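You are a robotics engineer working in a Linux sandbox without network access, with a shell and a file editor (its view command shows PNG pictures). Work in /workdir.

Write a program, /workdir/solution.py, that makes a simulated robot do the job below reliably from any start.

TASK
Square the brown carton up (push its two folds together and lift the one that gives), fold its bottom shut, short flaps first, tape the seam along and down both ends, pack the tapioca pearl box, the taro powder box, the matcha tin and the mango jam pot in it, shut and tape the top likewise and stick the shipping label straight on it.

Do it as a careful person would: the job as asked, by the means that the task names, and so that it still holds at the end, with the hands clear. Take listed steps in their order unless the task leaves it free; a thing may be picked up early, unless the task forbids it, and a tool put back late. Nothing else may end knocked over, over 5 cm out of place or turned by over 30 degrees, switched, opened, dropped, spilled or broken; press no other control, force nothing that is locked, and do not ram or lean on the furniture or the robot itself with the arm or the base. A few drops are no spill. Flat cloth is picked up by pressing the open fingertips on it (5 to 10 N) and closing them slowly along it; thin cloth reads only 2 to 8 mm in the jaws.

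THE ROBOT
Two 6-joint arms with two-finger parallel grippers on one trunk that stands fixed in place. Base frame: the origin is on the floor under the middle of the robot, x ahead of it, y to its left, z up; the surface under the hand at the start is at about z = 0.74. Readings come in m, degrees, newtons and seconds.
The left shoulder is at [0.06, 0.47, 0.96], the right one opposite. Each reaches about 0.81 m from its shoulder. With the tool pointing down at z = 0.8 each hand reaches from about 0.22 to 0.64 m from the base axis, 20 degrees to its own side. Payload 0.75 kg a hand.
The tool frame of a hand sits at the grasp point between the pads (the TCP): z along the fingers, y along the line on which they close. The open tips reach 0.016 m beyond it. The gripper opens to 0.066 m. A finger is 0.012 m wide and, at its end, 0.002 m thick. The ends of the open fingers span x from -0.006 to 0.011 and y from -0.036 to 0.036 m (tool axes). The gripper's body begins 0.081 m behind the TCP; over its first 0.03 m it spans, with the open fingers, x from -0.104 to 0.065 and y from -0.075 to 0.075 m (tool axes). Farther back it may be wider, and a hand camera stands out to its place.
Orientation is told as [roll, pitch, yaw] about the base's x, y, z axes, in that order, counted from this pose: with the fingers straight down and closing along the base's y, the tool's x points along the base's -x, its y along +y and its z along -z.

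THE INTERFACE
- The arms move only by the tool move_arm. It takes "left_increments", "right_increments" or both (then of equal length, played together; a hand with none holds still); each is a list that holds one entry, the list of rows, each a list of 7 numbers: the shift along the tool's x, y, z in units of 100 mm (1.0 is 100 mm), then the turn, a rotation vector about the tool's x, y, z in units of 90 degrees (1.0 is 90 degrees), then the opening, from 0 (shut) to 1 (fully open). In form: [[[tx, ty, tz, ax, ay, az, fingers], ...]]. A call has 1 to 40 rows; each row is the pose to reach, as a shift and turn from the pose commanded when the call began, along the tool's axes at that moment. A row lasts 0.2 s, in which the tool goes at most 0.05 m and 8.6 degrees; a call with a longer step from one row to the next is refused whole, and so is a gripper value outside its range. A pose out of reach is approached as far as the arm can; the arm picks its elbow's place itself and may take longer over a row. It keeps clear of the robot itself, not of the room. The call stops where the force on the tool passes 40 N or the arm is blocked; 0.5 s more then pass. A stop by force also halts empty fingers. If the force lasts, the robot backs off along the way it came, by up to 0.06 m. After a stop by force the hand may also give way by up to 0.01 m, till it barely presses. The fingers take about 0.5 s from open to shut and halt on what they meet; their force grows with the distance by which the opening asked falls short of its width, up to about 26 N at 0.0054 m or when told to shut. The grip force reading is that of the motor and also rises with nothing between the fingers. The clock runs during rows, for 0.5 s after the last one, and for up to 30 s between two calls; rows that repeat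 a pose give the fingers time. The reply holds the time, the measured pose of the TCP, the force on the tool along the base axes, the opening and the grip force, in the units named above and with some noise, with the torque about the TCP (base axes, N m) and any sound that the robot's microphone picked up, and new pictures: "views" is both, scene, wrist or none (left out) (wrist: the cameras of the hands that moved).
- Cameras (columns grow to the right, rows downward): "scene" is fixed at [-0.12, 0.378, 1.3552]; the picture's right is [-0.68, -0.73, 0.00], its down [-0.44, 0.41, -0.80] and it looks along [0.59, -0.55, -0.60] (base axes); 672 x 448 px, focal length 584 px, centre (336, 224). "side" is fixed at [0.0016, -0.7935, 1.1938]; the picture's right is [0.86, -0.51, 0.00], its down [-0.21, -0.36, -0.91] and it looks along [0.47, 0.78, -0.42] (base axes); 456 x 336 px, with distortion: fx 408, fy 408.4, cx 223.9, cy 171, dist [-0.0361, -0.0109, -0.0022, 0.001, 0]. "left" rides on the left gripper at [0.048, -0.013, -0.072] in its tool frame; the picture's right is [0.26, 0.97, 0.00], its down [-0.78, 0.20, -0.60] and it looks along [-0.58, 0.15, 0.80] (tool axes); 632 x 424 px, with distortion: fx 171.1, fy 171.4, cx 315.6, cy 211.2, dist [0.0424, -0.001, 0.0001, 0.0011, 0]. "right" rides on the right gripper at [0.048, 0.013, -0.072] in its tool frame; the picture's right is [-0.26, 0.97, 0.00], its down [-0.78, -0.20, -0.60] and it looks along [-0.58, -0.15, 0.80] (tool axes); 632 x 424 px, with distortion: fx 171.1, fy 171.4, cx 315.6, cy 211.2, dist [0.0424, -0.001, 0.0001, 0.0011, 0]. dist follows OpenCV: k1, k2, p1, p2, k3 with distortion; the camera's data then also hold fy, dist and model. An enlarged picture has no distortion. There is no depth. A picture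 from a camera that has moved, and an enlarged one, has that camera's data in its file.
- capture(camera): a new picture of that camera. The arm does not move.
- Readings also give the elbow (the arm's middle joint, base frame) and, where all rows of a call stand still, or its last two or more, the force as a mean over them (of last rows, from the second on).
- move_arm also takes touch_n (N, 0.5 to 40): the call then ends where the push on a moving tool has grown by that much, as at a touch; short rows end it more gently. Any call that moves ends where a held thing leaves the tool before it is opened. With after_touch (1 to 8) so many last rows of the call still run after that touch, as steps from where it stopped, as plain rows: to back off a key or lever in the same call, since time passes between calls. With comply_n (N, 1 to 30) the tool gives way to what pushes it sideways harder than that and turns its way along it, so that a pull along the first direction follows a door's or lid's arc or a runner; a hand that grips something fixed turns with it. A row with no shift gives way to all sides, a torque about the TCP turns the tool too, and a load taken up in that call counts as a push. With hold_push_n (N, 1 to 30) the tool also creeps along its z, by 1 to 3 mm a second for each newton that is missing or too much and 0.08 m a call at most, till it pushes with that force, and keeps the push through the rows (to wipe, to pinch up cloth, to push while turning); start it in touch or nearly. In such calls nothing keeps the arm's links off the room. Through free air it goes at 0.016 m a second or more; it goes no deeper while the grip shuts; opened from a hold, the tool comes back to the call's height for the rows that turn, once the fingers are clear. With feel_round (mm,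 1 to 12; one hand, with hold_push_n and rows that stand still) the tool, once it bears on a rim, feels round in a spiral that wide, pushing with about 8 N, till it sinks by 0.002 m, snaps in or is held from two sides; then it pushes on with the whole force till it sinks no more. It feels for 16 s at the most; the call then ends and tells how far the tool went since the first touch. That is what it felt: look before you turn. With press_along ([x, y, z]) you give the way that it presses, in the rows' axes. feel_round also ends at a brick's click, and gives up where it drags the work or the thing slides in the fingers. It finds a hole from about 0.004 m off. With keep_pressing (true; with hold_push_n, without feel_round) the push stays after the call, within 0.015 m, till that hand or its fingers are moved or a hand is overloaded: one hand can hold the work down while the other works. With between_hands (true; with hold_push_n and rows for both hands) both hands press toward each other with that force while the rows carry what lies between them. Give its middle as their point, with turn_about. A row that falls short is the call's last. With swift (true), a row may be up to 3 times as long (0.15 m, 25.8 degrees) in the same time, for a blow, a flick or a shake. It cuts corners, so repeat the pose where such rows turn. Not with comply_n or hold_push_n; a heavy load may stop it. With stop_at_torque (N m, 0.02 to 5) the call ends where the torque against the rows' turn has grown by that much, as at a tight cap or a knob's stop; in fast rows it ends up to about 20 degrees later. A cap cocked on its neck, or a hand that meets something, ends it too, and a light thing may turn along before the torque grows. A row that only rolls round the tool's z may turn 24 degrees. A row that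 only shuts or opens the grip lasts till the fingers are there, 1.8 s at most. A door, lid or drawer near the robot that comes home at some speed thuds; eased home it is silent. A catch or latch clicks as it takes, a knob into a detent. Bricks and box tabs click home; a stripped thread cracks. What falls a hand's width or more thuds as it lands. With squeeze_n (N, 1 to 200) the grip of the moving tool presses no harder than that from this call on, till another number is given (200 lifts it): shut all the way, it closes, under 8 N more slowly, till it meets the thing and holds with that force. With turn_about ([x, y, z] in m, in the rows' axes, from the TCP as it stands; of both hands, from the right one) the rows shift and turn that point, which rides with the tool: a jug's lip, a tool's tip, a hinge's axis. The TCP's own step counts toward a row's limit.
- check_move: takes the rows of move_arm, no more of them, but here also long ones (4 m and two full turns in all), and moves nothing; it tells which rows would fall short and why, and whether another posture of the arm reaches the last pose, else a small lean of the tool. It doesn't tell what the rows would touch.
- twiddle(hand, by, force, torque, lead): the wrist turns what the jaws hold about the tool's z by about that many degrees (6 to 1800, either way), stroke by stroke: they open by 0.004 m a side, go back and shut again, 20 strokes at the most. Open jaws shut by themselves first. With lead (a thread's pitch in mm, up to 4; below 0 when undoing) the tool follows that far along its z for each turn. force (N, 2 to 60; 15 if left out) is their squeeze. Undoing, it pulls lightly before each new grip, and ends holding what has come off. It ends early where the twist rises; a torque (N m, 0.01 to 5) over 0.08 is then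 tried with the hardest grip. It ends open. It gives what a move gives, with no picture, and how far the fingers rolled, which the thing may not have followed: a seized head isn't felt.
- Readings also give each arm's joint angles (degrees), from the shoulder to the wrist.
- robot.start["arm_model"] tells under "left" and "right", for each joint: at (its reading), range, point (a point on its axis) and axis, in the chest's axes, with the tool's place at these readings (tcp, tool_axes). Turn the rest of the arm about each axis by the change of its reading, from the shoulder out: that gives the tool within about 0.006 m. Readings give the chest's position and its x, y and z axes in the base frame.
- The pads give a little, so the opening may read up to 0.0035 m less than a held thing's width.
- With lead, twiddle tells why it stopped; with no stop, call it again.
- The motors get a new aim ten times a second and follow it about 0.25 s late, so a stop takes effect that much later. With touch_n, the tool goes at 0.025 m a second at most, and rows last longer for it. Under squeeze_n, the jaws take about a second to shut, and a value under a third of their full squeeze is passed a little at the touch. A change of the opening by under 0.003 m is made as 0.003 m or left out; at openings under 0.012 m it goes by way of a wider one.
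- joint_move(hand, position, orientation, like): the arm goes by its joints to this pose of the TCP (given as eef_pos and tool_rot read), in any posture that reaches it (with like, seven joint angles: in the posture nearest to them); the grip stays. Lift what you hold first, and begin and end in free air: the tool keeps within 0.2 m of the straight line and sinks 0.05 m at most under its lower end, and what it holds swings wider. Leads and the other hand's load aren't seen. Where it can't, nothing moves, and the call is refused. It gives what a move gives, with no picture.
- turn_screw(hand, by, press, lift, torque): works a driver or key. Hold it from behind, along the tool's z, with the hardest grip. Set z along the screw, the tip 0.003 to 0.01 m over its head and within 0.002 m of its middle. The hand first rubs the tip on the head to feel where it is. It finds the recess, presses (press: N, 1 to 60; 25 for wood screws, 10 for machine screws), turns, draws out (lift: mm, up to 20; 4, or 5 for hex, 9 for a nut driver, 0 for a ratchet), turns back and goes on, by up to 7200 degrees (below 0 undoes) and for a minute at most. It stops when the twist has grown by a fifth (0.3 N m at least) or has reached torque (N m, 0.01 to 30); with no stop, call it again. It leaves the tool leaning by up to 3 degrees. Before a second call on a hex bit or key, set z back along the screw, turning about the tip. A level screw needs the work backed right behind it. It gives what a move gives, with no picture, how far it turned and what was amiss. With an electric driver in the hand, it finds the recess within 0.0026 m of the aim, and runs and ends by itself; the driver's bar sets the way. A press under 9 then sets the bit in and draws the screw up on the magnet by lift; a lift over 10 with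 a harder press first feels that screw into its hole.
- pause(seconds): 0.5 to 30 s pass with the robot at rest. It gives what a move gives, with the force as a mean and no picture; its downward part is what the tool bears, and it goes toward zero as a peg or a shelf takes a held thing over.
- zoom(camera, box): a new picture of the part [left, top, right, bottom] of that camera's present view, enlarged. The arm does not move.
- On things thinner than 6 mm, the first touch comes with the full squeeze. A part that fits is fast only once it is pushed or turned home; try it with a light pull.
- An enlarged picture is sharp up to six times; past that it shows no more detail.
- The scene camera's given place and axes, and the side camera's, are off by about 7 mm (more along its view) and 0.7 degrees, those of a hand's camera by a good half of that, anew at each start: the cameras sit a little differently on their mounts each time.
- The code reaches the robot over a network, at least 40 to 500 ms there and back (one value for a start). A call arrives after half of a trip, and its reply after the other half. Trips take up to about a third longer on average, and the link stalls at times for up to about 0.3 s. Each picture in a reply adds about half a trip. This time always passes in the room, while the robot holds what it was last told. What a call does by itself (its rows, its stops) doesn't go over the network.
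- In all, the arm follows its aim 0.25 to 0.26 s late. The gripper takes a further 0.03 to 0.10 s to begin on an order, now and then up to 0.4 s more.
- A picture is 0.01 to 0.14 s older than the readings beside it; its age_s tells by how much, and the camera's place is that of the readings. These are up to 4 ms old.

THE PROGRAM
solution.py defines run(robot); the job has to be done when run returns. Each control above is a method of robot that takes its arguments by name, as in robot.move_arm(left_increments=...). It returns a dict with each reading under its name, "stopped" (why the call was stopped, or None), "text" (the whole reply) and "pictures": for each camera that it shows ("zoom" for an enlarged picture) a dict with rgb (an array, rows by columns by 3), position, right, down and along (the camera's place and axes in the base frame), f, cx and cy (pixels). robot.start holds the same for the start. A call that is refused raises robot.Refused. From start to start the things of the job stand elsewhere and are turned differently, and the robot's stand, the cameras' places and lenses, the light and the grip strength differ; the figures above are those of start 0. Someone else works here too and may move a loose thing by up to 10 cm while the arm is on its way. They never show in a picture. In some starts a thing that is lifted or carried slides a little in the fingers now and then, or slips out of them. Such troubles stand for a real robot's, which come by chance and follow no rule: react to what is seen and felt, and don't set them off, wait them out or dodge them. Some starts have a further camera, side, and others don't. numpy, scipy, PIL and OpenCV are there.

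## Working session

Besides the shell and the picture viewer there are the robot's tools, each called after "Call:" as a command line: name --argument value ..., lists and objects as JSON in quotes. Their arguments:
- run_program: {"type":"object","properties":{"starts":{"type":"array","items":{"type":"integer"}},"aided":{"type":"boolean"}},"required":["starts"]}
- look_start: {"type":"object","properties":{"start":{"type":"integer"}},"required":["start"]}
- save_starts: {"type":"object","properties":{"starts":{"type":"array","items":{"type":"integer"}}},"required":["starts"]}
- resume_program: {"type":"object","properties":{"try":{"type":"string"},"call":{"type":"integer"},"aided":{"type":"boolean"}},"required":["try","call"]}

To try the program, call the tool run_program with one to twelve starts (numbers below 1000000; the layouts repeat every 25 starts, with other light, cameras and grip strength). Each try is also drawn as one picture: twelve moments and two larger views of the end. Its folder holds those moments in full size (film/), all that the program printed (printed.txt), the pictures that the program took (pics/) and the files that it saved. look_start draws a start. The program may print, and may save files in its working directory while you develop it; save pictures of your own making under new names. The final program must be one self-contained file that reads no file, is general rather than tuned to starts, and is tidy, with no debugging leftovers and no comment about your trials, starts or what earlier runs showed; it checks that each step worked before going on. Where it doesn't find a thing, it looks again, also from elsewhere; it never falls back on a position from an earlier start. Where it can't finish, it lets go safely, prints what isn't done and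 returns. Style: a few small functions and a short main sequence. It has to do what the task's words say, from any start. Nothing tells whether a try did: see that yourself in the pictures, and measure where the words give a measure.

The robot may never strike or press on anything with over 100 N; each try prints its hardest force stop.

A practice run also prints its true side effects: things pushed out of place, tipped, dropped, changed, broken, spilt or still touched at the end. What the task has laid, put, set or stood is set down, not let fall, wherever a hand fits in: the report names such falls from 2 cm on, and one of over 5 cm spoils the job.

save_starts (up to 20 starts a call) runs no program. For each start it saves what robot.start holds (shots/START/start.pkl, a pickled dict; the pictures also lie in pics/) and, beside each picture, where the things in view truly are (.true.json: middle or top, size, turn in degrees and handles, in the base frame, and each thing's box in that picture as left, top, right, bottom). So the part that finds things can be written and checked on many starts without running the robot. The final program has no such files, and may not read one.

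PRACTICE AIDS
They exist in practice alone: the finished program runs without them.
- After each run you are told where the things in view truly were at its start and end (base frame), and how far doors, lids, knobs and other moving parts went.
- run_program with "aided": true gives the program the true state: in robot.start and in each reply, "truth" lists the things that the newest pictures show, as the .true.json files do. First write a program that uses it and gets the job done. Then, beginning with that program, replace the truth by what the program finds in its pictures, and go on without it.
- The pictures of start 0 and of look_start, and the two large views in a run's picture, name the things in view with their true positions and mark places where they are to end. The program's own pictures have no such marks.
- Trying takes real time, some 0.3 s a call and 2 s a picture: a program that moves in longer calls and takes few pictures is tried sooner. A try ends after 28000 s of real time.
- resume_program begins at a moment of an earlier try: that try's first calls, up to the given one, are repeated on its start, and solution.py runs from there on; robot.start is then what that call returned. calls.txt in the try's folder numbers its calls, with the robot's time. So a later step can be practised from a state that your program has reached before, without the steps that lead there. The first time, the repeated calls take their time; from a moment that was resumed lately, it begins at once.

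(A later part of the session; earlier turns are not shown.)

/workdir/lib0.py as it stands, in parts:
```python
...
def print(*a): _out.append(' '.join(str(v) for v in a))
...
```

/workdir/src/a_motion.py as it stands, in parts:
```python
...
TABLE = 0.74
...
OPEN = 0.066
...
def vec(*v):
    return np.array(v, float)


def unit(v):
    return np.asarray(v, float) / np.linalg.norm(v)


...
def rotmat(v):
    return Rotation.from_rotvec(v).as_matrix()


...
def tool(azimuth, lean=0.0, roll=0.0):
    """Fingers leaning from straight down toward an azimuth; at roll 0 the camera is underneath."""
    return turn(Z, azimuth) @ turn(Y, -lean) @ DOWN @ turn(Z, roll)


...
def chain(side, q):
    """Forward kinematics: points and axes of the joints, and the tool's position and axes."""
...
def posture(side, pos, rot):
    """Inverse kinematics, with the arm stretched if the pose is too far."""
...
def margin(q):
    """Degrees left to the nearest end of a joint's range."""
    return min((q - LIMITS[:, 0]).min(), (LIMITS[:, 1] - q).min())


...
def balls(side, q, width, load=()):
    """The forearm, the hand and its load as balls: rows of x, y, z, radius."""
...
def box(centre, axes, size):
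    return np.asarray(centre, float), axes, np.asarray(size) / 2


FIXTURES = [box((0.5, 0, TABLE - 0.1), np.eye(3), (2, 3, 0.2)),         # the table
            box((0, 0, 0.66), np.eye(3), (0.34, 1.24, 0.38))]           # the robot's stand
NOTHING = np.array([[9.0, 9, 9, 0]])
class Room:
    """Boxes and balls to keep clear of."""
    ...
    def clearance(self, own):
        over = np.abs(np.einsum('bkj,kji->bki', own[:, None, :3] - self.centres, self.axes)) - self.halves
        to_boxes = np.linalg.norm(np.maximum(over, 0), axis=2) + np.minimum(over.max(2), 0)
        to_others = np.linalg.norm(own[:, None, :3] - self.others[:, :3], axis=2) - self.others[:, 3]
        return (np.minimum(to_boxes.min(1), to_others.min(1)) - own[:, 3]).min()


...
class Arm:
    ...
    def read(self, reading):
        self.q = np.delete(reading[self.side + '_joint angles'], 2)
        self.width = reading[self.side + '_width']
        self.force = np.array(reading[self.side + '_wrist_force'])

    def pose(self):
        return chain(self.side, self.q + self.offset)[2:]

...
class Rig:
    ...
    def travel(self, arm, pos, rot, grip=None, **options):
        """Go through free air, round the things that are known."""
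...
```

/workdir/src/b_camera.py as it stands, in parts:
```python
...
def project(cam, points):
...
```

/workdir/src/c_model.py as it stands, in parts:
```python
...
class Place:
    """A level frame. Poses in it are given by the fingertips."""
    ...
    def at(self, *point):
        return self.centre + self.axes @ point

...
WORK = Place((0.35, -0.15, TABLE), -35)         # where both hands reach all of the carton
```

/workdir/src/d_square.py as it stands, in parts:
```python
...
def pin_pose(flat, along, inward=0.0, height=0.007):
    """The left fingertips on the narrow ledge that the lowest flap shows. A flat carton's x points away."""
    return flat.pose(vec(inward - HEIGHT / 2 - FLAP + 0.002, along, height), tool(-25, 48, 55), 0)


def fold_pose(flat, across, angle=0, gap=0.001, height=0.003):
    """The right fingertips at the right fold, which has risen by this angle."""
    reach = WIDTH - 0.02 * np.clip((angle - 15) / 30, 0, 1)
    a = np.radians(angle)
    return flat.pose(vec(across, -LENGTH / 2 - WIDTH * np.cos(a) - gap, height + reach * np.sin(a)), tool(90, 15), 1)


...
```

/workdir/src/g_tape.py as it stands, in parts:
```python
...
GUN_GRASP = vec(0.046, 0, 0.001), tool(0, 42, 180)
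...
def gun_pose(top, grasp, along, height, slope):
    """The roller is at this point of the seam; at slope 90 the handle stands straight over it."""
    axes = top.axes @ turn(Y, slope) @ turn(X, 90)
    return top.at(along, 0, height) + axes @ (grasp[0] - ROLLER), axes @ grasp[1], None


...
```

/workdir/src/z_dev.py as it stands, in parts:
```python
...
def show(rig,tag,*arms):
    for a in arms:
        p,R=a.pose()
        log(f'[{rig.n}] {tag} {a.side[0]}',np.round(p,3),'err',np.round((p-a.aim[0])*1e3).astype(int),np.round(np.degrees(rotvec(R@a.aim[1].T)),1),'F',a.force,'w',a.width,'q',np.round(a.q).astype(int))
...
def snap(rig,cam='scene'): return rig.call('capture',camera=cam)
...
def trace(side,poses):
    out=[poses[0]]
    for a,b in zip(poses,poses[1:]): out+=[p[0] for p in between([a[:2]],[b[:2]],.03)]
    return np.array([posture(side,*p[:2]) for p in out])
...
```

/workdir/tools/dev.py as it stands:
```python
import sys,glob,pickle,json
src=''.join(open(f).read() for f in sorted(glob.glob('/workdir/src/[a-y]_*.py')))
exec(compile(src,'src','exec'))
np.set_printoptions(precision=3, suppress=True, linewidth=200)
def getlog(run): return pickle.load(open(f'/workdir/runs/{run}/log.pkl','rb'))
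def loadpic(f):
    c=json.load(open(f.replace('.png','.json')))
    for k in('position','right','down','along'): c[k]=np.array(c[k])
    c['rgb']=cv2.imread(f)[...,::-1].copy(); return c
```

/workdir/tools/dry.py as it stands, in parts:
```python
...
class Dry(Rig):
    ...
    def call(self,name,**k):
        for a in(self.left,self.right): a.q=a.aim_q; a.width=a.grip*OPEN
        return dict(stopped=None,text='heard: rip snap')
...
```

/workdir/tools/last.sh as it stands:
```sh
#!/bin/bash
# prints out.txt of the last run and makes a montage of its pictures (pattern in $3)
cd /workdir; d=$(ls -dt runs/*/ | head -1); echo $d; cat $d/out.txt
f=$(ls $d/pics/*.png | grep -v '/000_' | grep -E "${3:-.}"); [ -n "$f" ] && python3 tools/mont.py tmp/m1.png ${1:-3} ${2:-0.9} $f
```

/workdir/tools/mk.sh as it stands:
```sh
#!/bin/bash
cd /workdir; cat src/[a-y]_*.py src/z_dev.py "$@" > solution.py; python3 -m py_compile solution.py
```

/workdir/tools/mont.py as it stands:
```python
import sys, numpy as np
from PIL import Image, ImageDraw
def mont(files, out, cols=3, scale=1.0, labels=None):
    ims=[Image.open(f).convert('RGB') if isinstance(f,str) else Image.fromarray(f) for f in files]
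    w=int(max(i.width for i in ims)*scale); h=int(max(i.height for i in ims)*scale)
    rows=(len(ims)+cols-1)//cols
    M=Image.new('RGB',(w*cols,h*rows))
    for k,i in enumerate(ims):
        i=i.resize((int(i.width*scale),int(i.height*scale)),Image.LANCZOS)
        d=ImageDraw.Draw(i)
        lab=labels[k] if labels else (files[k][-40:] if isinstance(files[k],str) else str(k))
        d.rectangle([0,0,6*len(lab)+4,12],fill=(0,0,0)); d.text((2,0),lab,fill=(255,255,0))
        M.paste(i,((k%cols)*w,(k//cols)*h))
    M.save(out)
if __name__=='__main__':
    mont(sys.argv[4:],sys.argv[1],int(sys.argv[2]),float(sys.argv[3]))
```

View /workdir/tmp/m1.png

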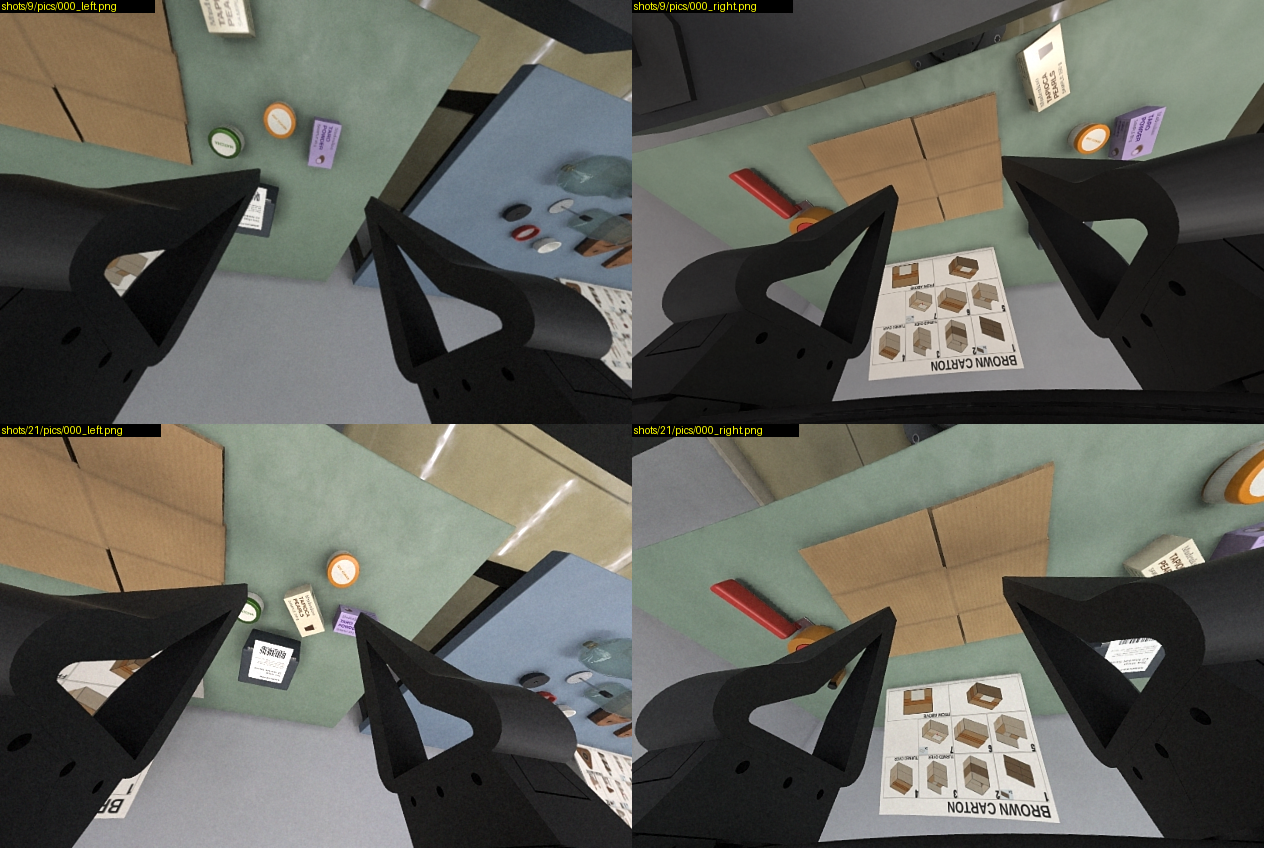

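```bash
cd /workdir && cat > tmp/design.py <<'E'
exec(open('/workdir/tools/dev.py').read())
rng=np.random.default_rng(0)
free={}
for side in('left','right'):
    m=np.mean([cv2.imread(f'shots/{s}/pics/000_{side}.png').max(2)<55 for s in range(40)],0)
    free[side]=cv2.erode((m<.6).astype(np.uint8),np.ones((15,15)))
cv2.imwrite('tmp/free.png',np.hstack([free['left'],free['right']])*255)
pickle.dump(free,open('tmp/free.pkl','wb'))
CAM={'left':(vec(.048,-.013,-.072),np.column_stack([unit((.26,.97,0)),unit((-.78,.2,-.6)),unit((-.58,.15,.8))])),
     'right':(vec(.048,.013,-.072),np.column_stack([unit((-.26,.97,0)),unit((-.78,-.2,-.6)),unit((-.58,-.15,.8))]))}
def cam(side,q,x):
    _,_,p,R=chain(side,q+x[:6]); c,A=CAM[side]
    M=R@rotmat(np.radians(x[9:12]))@A
    return dict(position=p+R@(c+x[6:9]*1e-3),right=M[:,0],down=M[:,1],along=M[:,2],f=171.1,cx=315.6,cy=211.2,dist=[.0424,-.001,0,0,0])
def outline(f):
    P=[];T=[]
    for a,b in(((-.1365,.12),(.1365,.12)),((.1365,.12),(.1365,-.29)),((.1365,-.29),(-.1365,-.29)),((-.1365,-.29),(-.1365,.12))):
        for t in np.linspace(.03,.97,20):
            P.append(f.at(*(vec(*a)*(1-t)+vec(*b)*t),.01)); T.append(f.axes@unit((b[0]-a[0],b[1]-a[1],0)))
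    return np.array(P),np.array(T)
FL=[(.4,-.12,0),(.5,-.22,20),(.36,-.07,-4)]
def info(side,q,fl):
    f=Place((fl[0],fl[1],TABLE),fl[2]); P,T=outline(f); c=cam(side,q,np.zeros(12)); uv=project(c,P)
    ok=(uv>4).all(1)&(uv[:,0]<628)&(uv[:,1]<420)&((P-c['position'])@c['along']>.05)
    ok[ok]=free[side][uv[ok,1].astype(int),uv[ok,0].astype(int)]>0
    if ok.sum()<10: return np.zeros((15,15)),0
    t=project(c,P+T*1e-3)-uv; n=np.c_[t[:,1],-t[:,0]]; n/=np.linalg.norm(n,axis=1)[:,None]
    J=[]
    for k in range(15):
        x=np.zeros(15); x[k]=.01
        P2,_=outline(Place((fl[0]+x[12]*1e-3,fl[1]+x[13]*1e-3,TABLE),fl[2]+x[14]))
        J.append((((project(cam(side,q,x),P2)-uv)*n).sum(1)/.01)[ok])
    J=np.array(J).T; C=np.eye(ok.sum())*.8**2+J[:,:6]@J[:,:6].T*.08**2
    return J.T@np.linalg.solve(C,J),ok.mean()
def tasks(side,fl):
    f=Place((fl[0],fl[1],TABLE),fl[2])
    if side=='left': T=[pin_pose(f,0)[:2]]*2+[(vec(.4,.2,.78),tool(-40,0)),(vec(.55,.12,.815),tool(10,72,90)),WORK.pose(vec(0,.064,.27),tool(-80,85))[:2],WORK.pose(vec(0,.06,.1),tool(-40,40))[:2]]
    else: T=[fold_pose(f,0)[:2],(vec(.37,-.55,.77),tool(10,42,180)),WORK.pose(vec(.12,0,.2),tool(90,29))[:2],WORK.pose(vec(-.12,0,.2),tool(90,29))[:2],(vec(.4,-.23,.79),tool(-20,15,180)),(vec(.4,0,.78),tool(60,30)),gun_pose(Place(WORK.at(0,0,.1),WORK.yaw),GUN_GRASP,.13,-.03,135)[:2]]
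    G=[]
    for p,R in T:
        q=posture(side,p,R); J=np.zeros((3,15))
        for k in range(6): J[:,k]=(chain(side,q+np.eye(6)[k]*.01)[2]-chain(side,q)[2])/.01*1e3
        J[0,12]=J[1,13]=-1; J[:,14]=-np.cross(Z,p-f.centre)*1e3*np.pi/180
        G.append(J)
    return G
prior=np.diag(1/np.r_[[1,1,1,3,2,3],[4]*3,[.4]*3,100,100,30]**2)
for side in('left','right'):
    C=[]
    while len(C)<900:
        p=rng.uniform((.24,-.15,.9),(.55,.35,1.12)) if side=='left' else rng.uniform((.24,-.55,.9),(.55,.1,1.12))
        p=p.round(2); a=(round(rng.uniform(-180,180),-1),5*round(rng.uniform(0,14)),round(rng.uniform(-180,180),-1)); R=tool(*a)
        q=posture(side,p,R)
        if margin(q)<18 or np.linalg.norm(chain(side,q)[2]-p)>1e-4: continue
        if Room(FIXTURES+[box((.85,-.1,.9),np.eye(3),(.44,.8,.5)),box((.5,0,TABLE),np.eye(3),(1,1.4,.15))],NOTHING).clearance(balls(side,q,OPEN))<.05: continue
        I=[info(side,q,fl) for fl in FL]
        if min(v for _,v in I)<.35: continue
        C.append((p,a,q,[i for i,_ in I],[v for _,v in I]))
    G=[tasks(side,fl) for fl in FL]
    def cost(S):
        v=[]
        for k in range(len(FL)):
            Cv=np.linalg.inv(prior+sum(C[i][3][k] for i in S)); v+=[np.trace(J@Cv@J.T) for J in G[k]]
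        return np.sqrt(np.mean(v))
    for n in(4,5,6):
        S=[]
        for _ in range(n): S.append(min(range(len(C)),key=lambda i:cost(S+[i])))
        for _ in range(2):
            for j in range(n): S[j]=min(range(len(C)),key=lambda i:cost(S[:j]+[i]+S[j+1:]))
        print(side,n,'rms mm %.2f'%cost(S), np.sqrt(np.diag(np.linalg.inv(prior+sum(C[i][3][0] for i in S)))).round(2))
        if n==5:
            for i in S: print('  ',C[i][0],C[i][1],C[i][2].round(),np.round(C[i][4],2))
E
time python3 tmp/design.py
```

```text
left 4 rms mm 1.53 [ 0.99  0.15  0.22  0.07  0.11  0.41  0.73  0.52  0.86  0.09  0.1   0.4  10.25  5.93  1.  ]
left 5 rms mm 1.38 [ 0.99  0.13  0.16  0.07  0.08  0.41  0.54  0.55  0.67  0.09  0.09  0.4  10.24  5.92  1.  ]
   [ 0.39 -0.04  0.91] (10.0, 55, -170.0) [ 73.  52.  52. -57.  76. -92.] [0.7  0.57 0.54]
   [0.36 0.35 0.92] (-120.0, 45, -150.0) [ -0.  13. 113.  38.  83.  15.] [0.64 0.68 0.62]
   [0.28 0.05 0.97] (-50.0, 65, -90.0) [  70.    3.  129. -130.   24. -129.] [0.65 0.86 0.54]
   [ 0.26 -0.02  0.91] (-170.0, 40, -110.0) [ 55.  52.  45.  36. 100.  -4.] [0.66 0.44 0.79]
   [0.47 0.3  0.9 ] (-120.0, 65, 10.0) [   2.   42.   80.   54.   98. -141.] [1. 1. 1.]
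left 6 rms mm 1.30 [ 0.99  0.12  0.14  0.06  0.07  0.41  0.45  0.51  0.58  0.07  0.07  0.4  10.24  5.91  1.  ]
right 4 rms mm 1.27 [1.   0.12 0.16 0.08 0.09 0.42 0.54 0.65 0.76 0.09 0.1  0.4  6.15 5.93 1.01]
right 5 rms mm 1.05 [1.   0.11 0.14 0.07 0.09 0.41 0.58 0.56 0.6  0.08 0.1  0.4  6.12 5.92 1.  ]
   [ 0.46 -0.37  0.9 ] (-110.0, 25, 120.0) [  23.   27.   86.  -18.   84. -103.] [0.69 0.44 0.64]
   [ 0.34 -0.44  0.93] (40.0, 60, -20.0) [ -29.  -15.  156.   85.   54. -155.] [0.71 0.78 0.66]
   [0.35 0.04 0.91] (-0.0, 45, 0.0) [ 74.  42.  66. -48.  66.  92.] [0.5  0.7  0.41]
   [ 0.25 -0.    0.94] (-40.0, 25, 90.0) [  77.   40.   55.  -22.   96. -154.] [0.56 0.52 0.64]
   [ 0.48 -0.24  0.91] (100.0, 55, -140.0) [  9.  30.  93.  59.  73. 101.] [0.81 0.52 0.8 ]
right 6 rms mm 0.94 [1.   0.1  0.1  0.06 0.06 0.41 0.48 0.52 0.49 0.06 0.09 0.4  6.11 5.92 1.  ]
real	4m8.182s
user	4m2.936s
sys	0m0.290s
```

```bash
cd /workdir && cat > exp/e36.py <<'E'
PARK={'left':(vec(.36,.24,1.06),tool(-45,15)),'right':(vec(.36,-.42,1.06),tool(30,15))}
SURVEY={'left':[((.36,.35,.94),(-120,45,-150)),((.26,-.02,.93),(-170,40,-110)),((.39,-.04,.93),(10,55,-170)),((.28,.05,.97),(-50,65,-90)),((.47,.3,.93),(-120,65,10))],
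 'right':[((.34,-.44,.93),(40,60,-20)),((.46,-.37,.92),(-110,25,120)),((.25,0,.94),(-40,25,90)),((.35,.04,.93),(0,45,0)),((.48,-.24,.92),(100,55,-140))]}
def main(rig):
    rig.things['all']=[box((.85,-.1,.9),np.eye(3),(.44,.9,.5)),box((.5,0,TABLE),np.eye(3),(1,1.4,.17))]
    for arm in(rig.left,rig.right): rig.travel(arm,*PARK[arm.side])
    rig.call('pause',seconds=.5)
    for c in('scene','left','right'): snap(rig,c)
    for arm in(rig.left,rig.right):
        for p,a in SURVEY[arm.side]:
            rig.travel(arm,vec(*p),tool(*a)); rig.call('pause',seconds=.5); show(rig,'s',arm); snap(rig,arm.side)
        rig.travel(arm,*PARK[arm.side])
E
tools/mk.sh exp/e36.py; sed -n 1,40p tools/dry.py
```

```text
exec(open('/workdir/tools/dev.py').read())
class Dry(Rig):
    """kinematics only: reports joint ranges and table clearance for each move"""
    def __init__(self,verbose=1):
        s=pickle.load(open('/workdir/shots/9/start.pkl','rb')); self.robot=None; self.verbose=verbose
        self.left,self.right=Arm('left',s),Arm('right',s); self.things={}; self.worst=[]
        for a in(self.left,self.right):
            a.trace=[]
            def adv(p,r,a=a):
                c=Arm.advance(a,p,r); a.trace.append(a.aim_q); return c
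            a.advance=adv
    def call(self,name,**k):
        for a in(self.left,self.right): a.q=a.aim_q; a.width=a.grip*OPEN
        return dict(stopped=None,text='heard: rip snap')
    def move(self,paths,**k):
        import inspect
        for a in paths: a.trace=[a.aim_q]
        r=Rig.move(self,paths,**k); st=inspect.stack(); f=next(s for s in st[1:] if s.function not in('go','travel','move'))
        for a in paths:
            t=np.array(a.trace); o=self.other(a); far=np.array([[9,9,9,0.]])
            B=[balls(a.side,q,a.width,a.load) for q in t]; nb=[np.delete(b,range(7,13),0) for b in B]
            tab=min(Room(FIXTURES,far).clearance(b) for b in nb); oth=Room([box((9,9,9),np.eye(3),(1,1,1))],balls(o.side,o.aim_q,o.width,o.load)).clearance(B[-1])
            m=min(map(margin,t)); step=np.abs(np.diff(t,axis=0)).max(initial=0)
            self.worst.append((m,tab,oth,step))
            if self.verbose>1 or self.verbose and(m<12 or tab<.015 or oth<.015 or step>20):
                print(f'{f.function}:{f.lineno} {a.side[0]} margin {m:.0f} table {tab*1e3:.0f} other {oth*1e3:.0f} step {step:.0f}',t.min(0).round().astype(int),t.max(0).round().astype(int))
        return r
```

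Call:
run_program --starts '[9]' --aided true

```text
start 9: the program ran to its end; ended at 115 s after 40 calls; force stops 0; side effects: none; picture: runs/074_start9/film.png
truly, at the start (base frame, m): brown carton middle [0.39, -0.105, 0.742], turned -90.0 degrees; tapioca pearl box middle [0.25, 0.088, 0.76], turned -162.0 degrees; brown carton inside top [0.345, -0.105, 0.828], turned -90.0 degrees; taro powder box middle [0.399, 0.269, 0.758], turned 6.0 degrees; matcha tin middle [0.445, 0.09, 0.76], turned -90.0 degrees; mango jam pot middle [0.379, 0.181, 0.76], turned -120.0 degrees; shipping label middle [0.555, 0.14, 0.815], turned -90.0 degrees; brown carton left bottom flap middle [0.3, -0.07, 0.749], turned to 0.0 degrees (shut 90.0, open 0.0); brown carton front bottom flap middle [0.296, -0.105, 0.742], turned to 0.0 degrees (shut 90.0, open 0.0); brown carton left wall middle [0.39, -0.07, 0.749], turned to 2.0 degrees (shut 90.0, open 0.0); label feeder middle [0.581, 0.14, 0.777], turned -90.0 degrees; brown carton back bottom flap middle [0.296, -0.275, 0.752], turned to 0.0 degrees (shut 90.0, open 0.0); brown carton left top flap middle [0.48, -0.07, 0.749], turned to 0.0 degrees (shut 90.0, open 0.0); brown carton back wall middle [0.39, -0.275, 0.752], turned to 178.0 degrees (shut 90.0, open 0.0); brown carton front top flap middle [0.484, -0.105, 0.742], turned to 0.0 degrees (shut 90.0, open 0.0); brown carton right bottom flap middle [0.3, -0.31, 0.745], turned to -0.0 degrees (shut 90.0, open 0.0)
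truly, at the end (base frame, m): brown carton middle [0.39, -0.105, 0.742], turned -90.0 degrees; tapioca pearl box middle [0.25, 0.088, 0.76], turned -162.0 degrees; brown carton inside top [0.345, -0.105, 0.828], turned -90.0 degrees; taro powder box middle [0.399, 0.269, 0.758], turned 6.0 degrees; matcha tin middle [0.445, 0.09, 0.76], turned -90.0 degrees; mango jam pot middle [0.379, 0.181, 0.76], turned -120.0 degrees; shipping label middle [0.555, 0.14, 0.815], turned -90.0 degrees; red tape gun middle [0.414, -0.516, 0.769], turned 10.0 degrees; brown carton right wall middle [0.39, -0.31, 0.745], turned to 2.0 degrees (shut 90.0, open 0.0); brown carton right bottom flap middle [0.3, -0.31, 0.745], turned to -0.0 degrees (shut 90.0, open 0.0); brown carton back wall middle [0.39, -0.275, 0.752], turned to 178.0 degrees (shut 90.0, open 0.0); brown carton back bottom flap middle [0.296, -0.275, 0.752], turned to 0.0 degrees (shut 90.0, open 0.0); brown carton right top flap middle [0.48, -0.31, 0.745], turned to -0.0 degrees (shut 90.0, open 0.0); brown carton back top flap middle [0.484, -0.275, 0.752], turned to 0.0 degrees (shut 90.0, open 0.0); label feeder middle [0.581, 0.14, 0.777], turned -90.0 degrees; brown carton left wall middle [0.39, -0.07, 0.749], turned to 2.0 degrees (shut 90.0, open 0.0)
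truly, parts that move: brown carton left bottom flap turns from 90 (shut) to 0 (open) degrees: 0 at the start, 0 to 0 on the way, 0 at the end; brown carton front bottom flap turns from 90 (shut) to 0 (open) degrees: 0 at the start, 0 to 0 on the way, 0 at the end; brown carton left wall turns from 90 (shut) to 0 (open) degrees: 2 at the start, 2 to 2 on the way, 2 at the end; brown carton back bottom flap turns from 90 (shut) to 0 (open) degrees: 0 at the start, 0 to 0 on the way, 0 at the end; brown carton left top flap turns from 90 (shut) to 0 (open) degrees: 0 at the start, 0 to 0 on the way, 0 at the end; brown carton back wall turns from 90 (shut) to 0 (open) degrees: 178 at the start, 178 to 178 on the way, 178 at the end; brown carton front top flap turns from 90 (shut) to 0 (open) degrees: 0 at the start, 0 to 0 on the way, 0 at the end; brown carton right bottom flap turns from 90 (shut) to 0 (open) degrees: -0 at the start, -0 to -0 on the way, -0 at the end
```

```bash
cd /workdir && tools/last.sh 4 .55 | cut -c1-150
```

```text
runs/074_start9/
[8] s l [0.359 0.351 0.938] err [-1  1 -2] [0.3 0.5 0.1] F [ 0.5 -1.1  0.5] w 0.066 q [  0  12 111  38  85  17]
[11] s l [ 0.259 -0.019  0.93 ] err [-1  1  0] [ 0.4 -0.3 -0.3] F [-4.9  6.7 -0.3] w 0.066 q [ 55  51  43  36 103  -2]
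[14] s l [ 0.391 -0.038  0.92 ] err [  1   2 -10] [ 1.   0.1 -0.3] F [ 2.5 -7.9 -2.1] w 0.066 q [ 72  51  52 -57  77 -95]
[17] s l [0.279 0.052 0.968] err [-1  2 -2] [ 0.4  0.1 -0.3] F [ 1.  -4.8 -1.3] w 0.066 q [  70    3  129 -131   23 -128]
[21] s l [0.471 0.301 0.928] err [ 1  1 -2] [ 0.3 -0.2 -0. ] F [-4.9  0.1  0.6] w 0.066 q [   1   39   79   54  100 -138]
[25] s r [ 0.339 -0.44   0.927] err [-1  0 -3] [-0.3  0.9  0.3] F [0.7 0.2 2.5] w 0.066 q [ -29  -14  156   85   54 -154]
[28] s r [ 0.461 -0.37   0.919] err [ 1  0 -1] [-0.3  0.2  0.1] F [-4.  -2.1 -0.5] w 0.066 q [  23   26   84  -18   88 -104]
[31] s r [0.249 0.001 0.938] err [-1  1 -2] [-0.3 -0.1  0.1] F [-1.6 -6.6 -0.3] w 0.066 q [  77   41   55  -22   96 -154]
[35] s r [0.349 0.04  0.925] err [-1  0 -5] [-0.5  0.2  0.3] F [1.1 1.1 1.7] w 0.066 q [ 74  41  64 -47  68  89]
[38] s r [ 0.479 -0.24   0.917] err [-1  0 -3] [-0.2  0.   0.2] F [ 3.2  0.5 -1.4] w 0.066 q [  9  29  93  59  73 102]
```

View /workdir/tmp/m1.png

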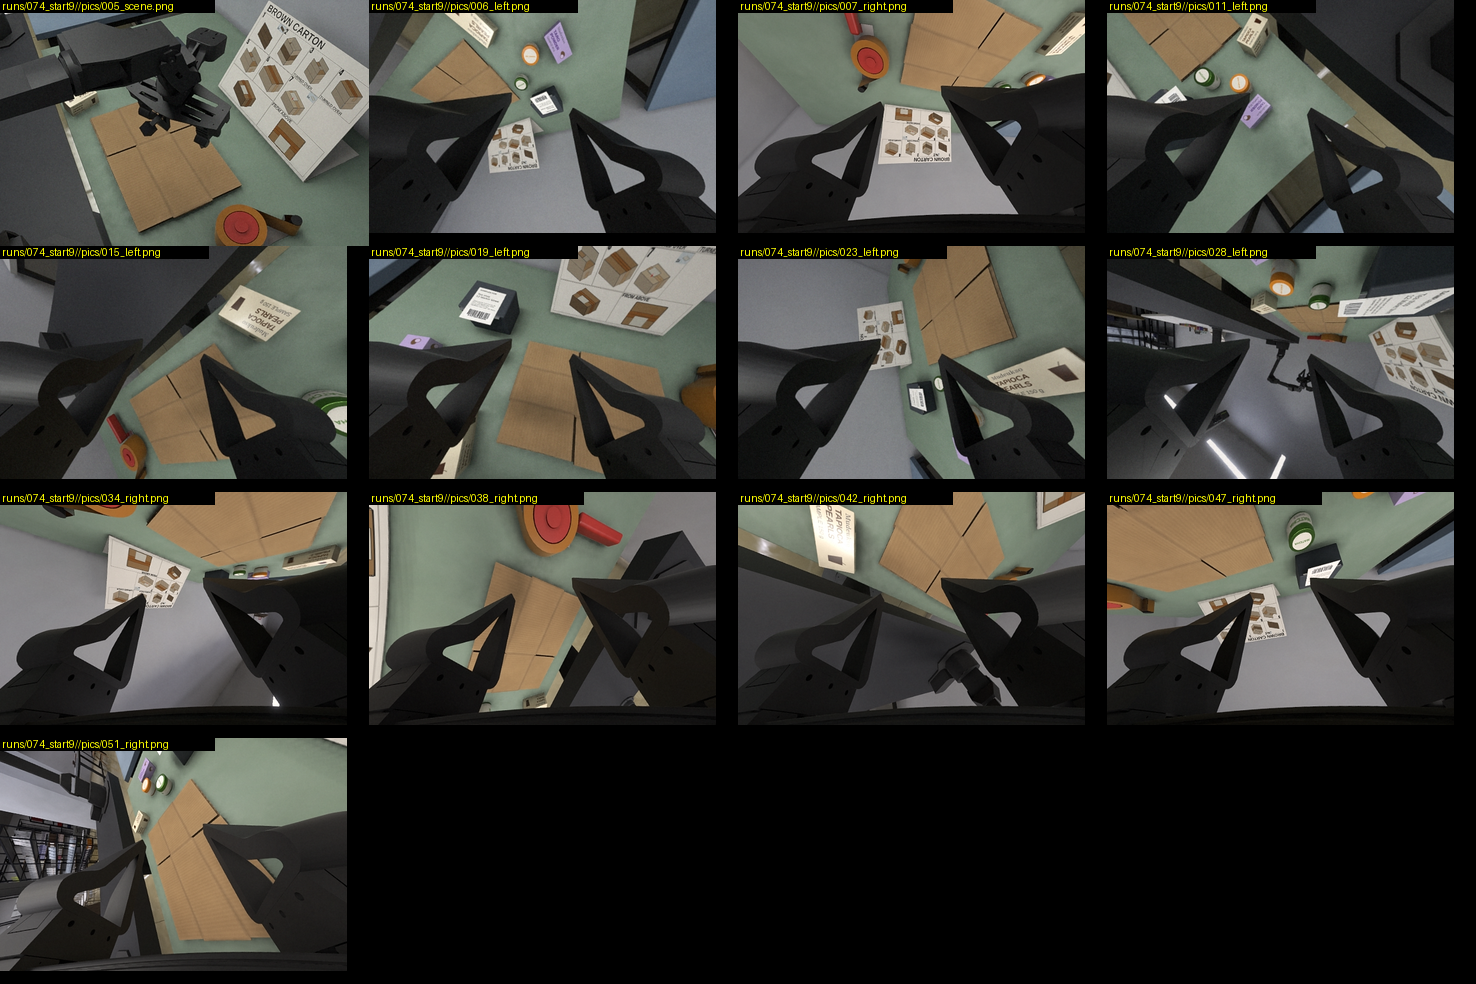

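```bash
cd /workdir && python3 - <<'E'
s=open('tmp/design.py').read()
s=s.replace("if margin(q)<18 or","cp=p+R@CAM[side][0]\n        if cp[2]<.965 or abs(q[3])>110 or abs(q[5])>135 or (cp[2]-.75)/np.linalg.norm(cp[:2]-(.42,-.22))<.55 or margin(q)<20 or")
s=s.replace("for side in('left','right'):\n    C=[]","PARK={'left':(vec(.36,.24,1.06),tool(-45,15)),'right':(vec(.36,-.42,1.06),tool(30,15))}\nfor side in sys.argv[1:]:\n    C=[]; I0=[info(side,posture(side,*PARK[side]),fl)[0] for fl in FL]")
s=s.replace("prior+sum(C[i][3][k] for i in S)","prior+I0[k]+sum(C[i][3][k] for i in S)").replace("for n in(4,5,6)","for n in(5,)").replace("len(C)<900","len(C)<600").replace("<.35: continue","<.45: continue")
s=s.replace("cv2.imwrite('tmp/free","#").replace("pickle.dump(free","#")
s=s.replace("        q=posture(side,p,R)\n        cp=p+R@CAM[side][0]\n","        cp=p+R@CAM[side][0]\n        if cp[2]<.965 or (cp[2]-.75)/np.linalg.norm(cp[:2]-(.42,-.22))<.55: continue\n        q=posture(side,p,R)\n")
open('tmp/design2.py','w').write(s)
E
(OMP_NUM_THREADS=1 python3 tmp/design2.py left > tmp/dl.txt &  OMP_NUM_THREADS=1 python3 tmp/design2.py right > tmp/dr.txt; wait); cat tmp/dl.txt tmp/dr.txt
```

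```text
left 5 rms mm 1.47 [ 0.99  0.14  0.19  0.08  0.09  0.42  0.66  0.64  0.86  0.09  0.08  0.4  10.25  5.96  1.  ]
   [ 0.28 -0.1   1.  ] (-10.0, 65, -170.0) [ 86.  42.  59. -67.  72. -96.] [0.68 0.91 0.54]
   [0.44 0.01 0.92] (-110.0, 20, 40.0) [  44.   49.   42.   18.   81. -107.] [0.72 0.78 0.74]
   [ 0.28 -0.11  1.02] (-120.0, 55, -170.0) [55. 38. 56. 54. 67. 91.] [0.7  0.49 0.66]
   [ 0.27 -0.09  0.97] (-40.0, 50, -50.0) [ 79.  27.  83. -50.  39. 120.] [0.61 1.   0.46]
   [0.52 0.31 1.04] (-90.0, 65, -130.0) [-3. 23. 84. 65. 85. 24.] [1. 1. 1.]
right 5 rms mm 1.05 [1.   0.11 0.13 0.05 0.08 0.41 0.46 0.62 0.7  0.08 0.07 0.4  6.12 5.92 1.  ]
   [ 0.39 -0.23  0.93] (-50.0, 45, -160.0) [ 56.  21.  99. -44.  79. -38.] [0.85 0.8  0.69]
   [ 0.52 -0.37  0.94] (70.0, 60, -160.0) [ -9.  21. 105.  70.  64.  81.] [0.78 0.64 0.76]
   [0.29 0.05 0.92] (120.0, 5, 180.0) [ 65.  46.  44.   4.  86. 125.] [0.79 0.81 0.59]
   [ 0.32 -0.12  0.94] (-40.0, 70, 120.0) [  76.   37.   84.  -59.  100. -111.] [0.84 0.91 0.6 ]
   [ 0.33 -0.55  1.  ] (90.0, 60, 50.0) [-43.   9. 110.  41. 106. -89.] [0.99 0.72 0.91]
```

```bash
cd /workdir && python3 - <<'E'
s=open('exp/e36.py').read()
a=s.index('SURVEY='); b=s.index('def main')
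s=s[:a]+"""SURVEY={'left':[((.5,.31,1.04),(-90,65,-130)),((.44,.01,.93),(-110,20,40)),((.28,-.1,1.0),(-10,65,-170)),((.27,-.09,.97),(-40,50,-50)),((.28,-.11,1.02),(-120,55,-170))],
 'right':[((.33,-.55,1),(90,60,50)),((.32,-.12,.95),(-40,70,120)),((.39,-.23,.94),(-50,45,-160)),((.29,.05,.93),(120,5,180)),((.51,-.37,.95),(70,60,-160))]}
"""+s[b:]
open('exp/e36.py','w').write(s)
E
tools/mk.sh exp/e36.py
```

```text
(no output)
```

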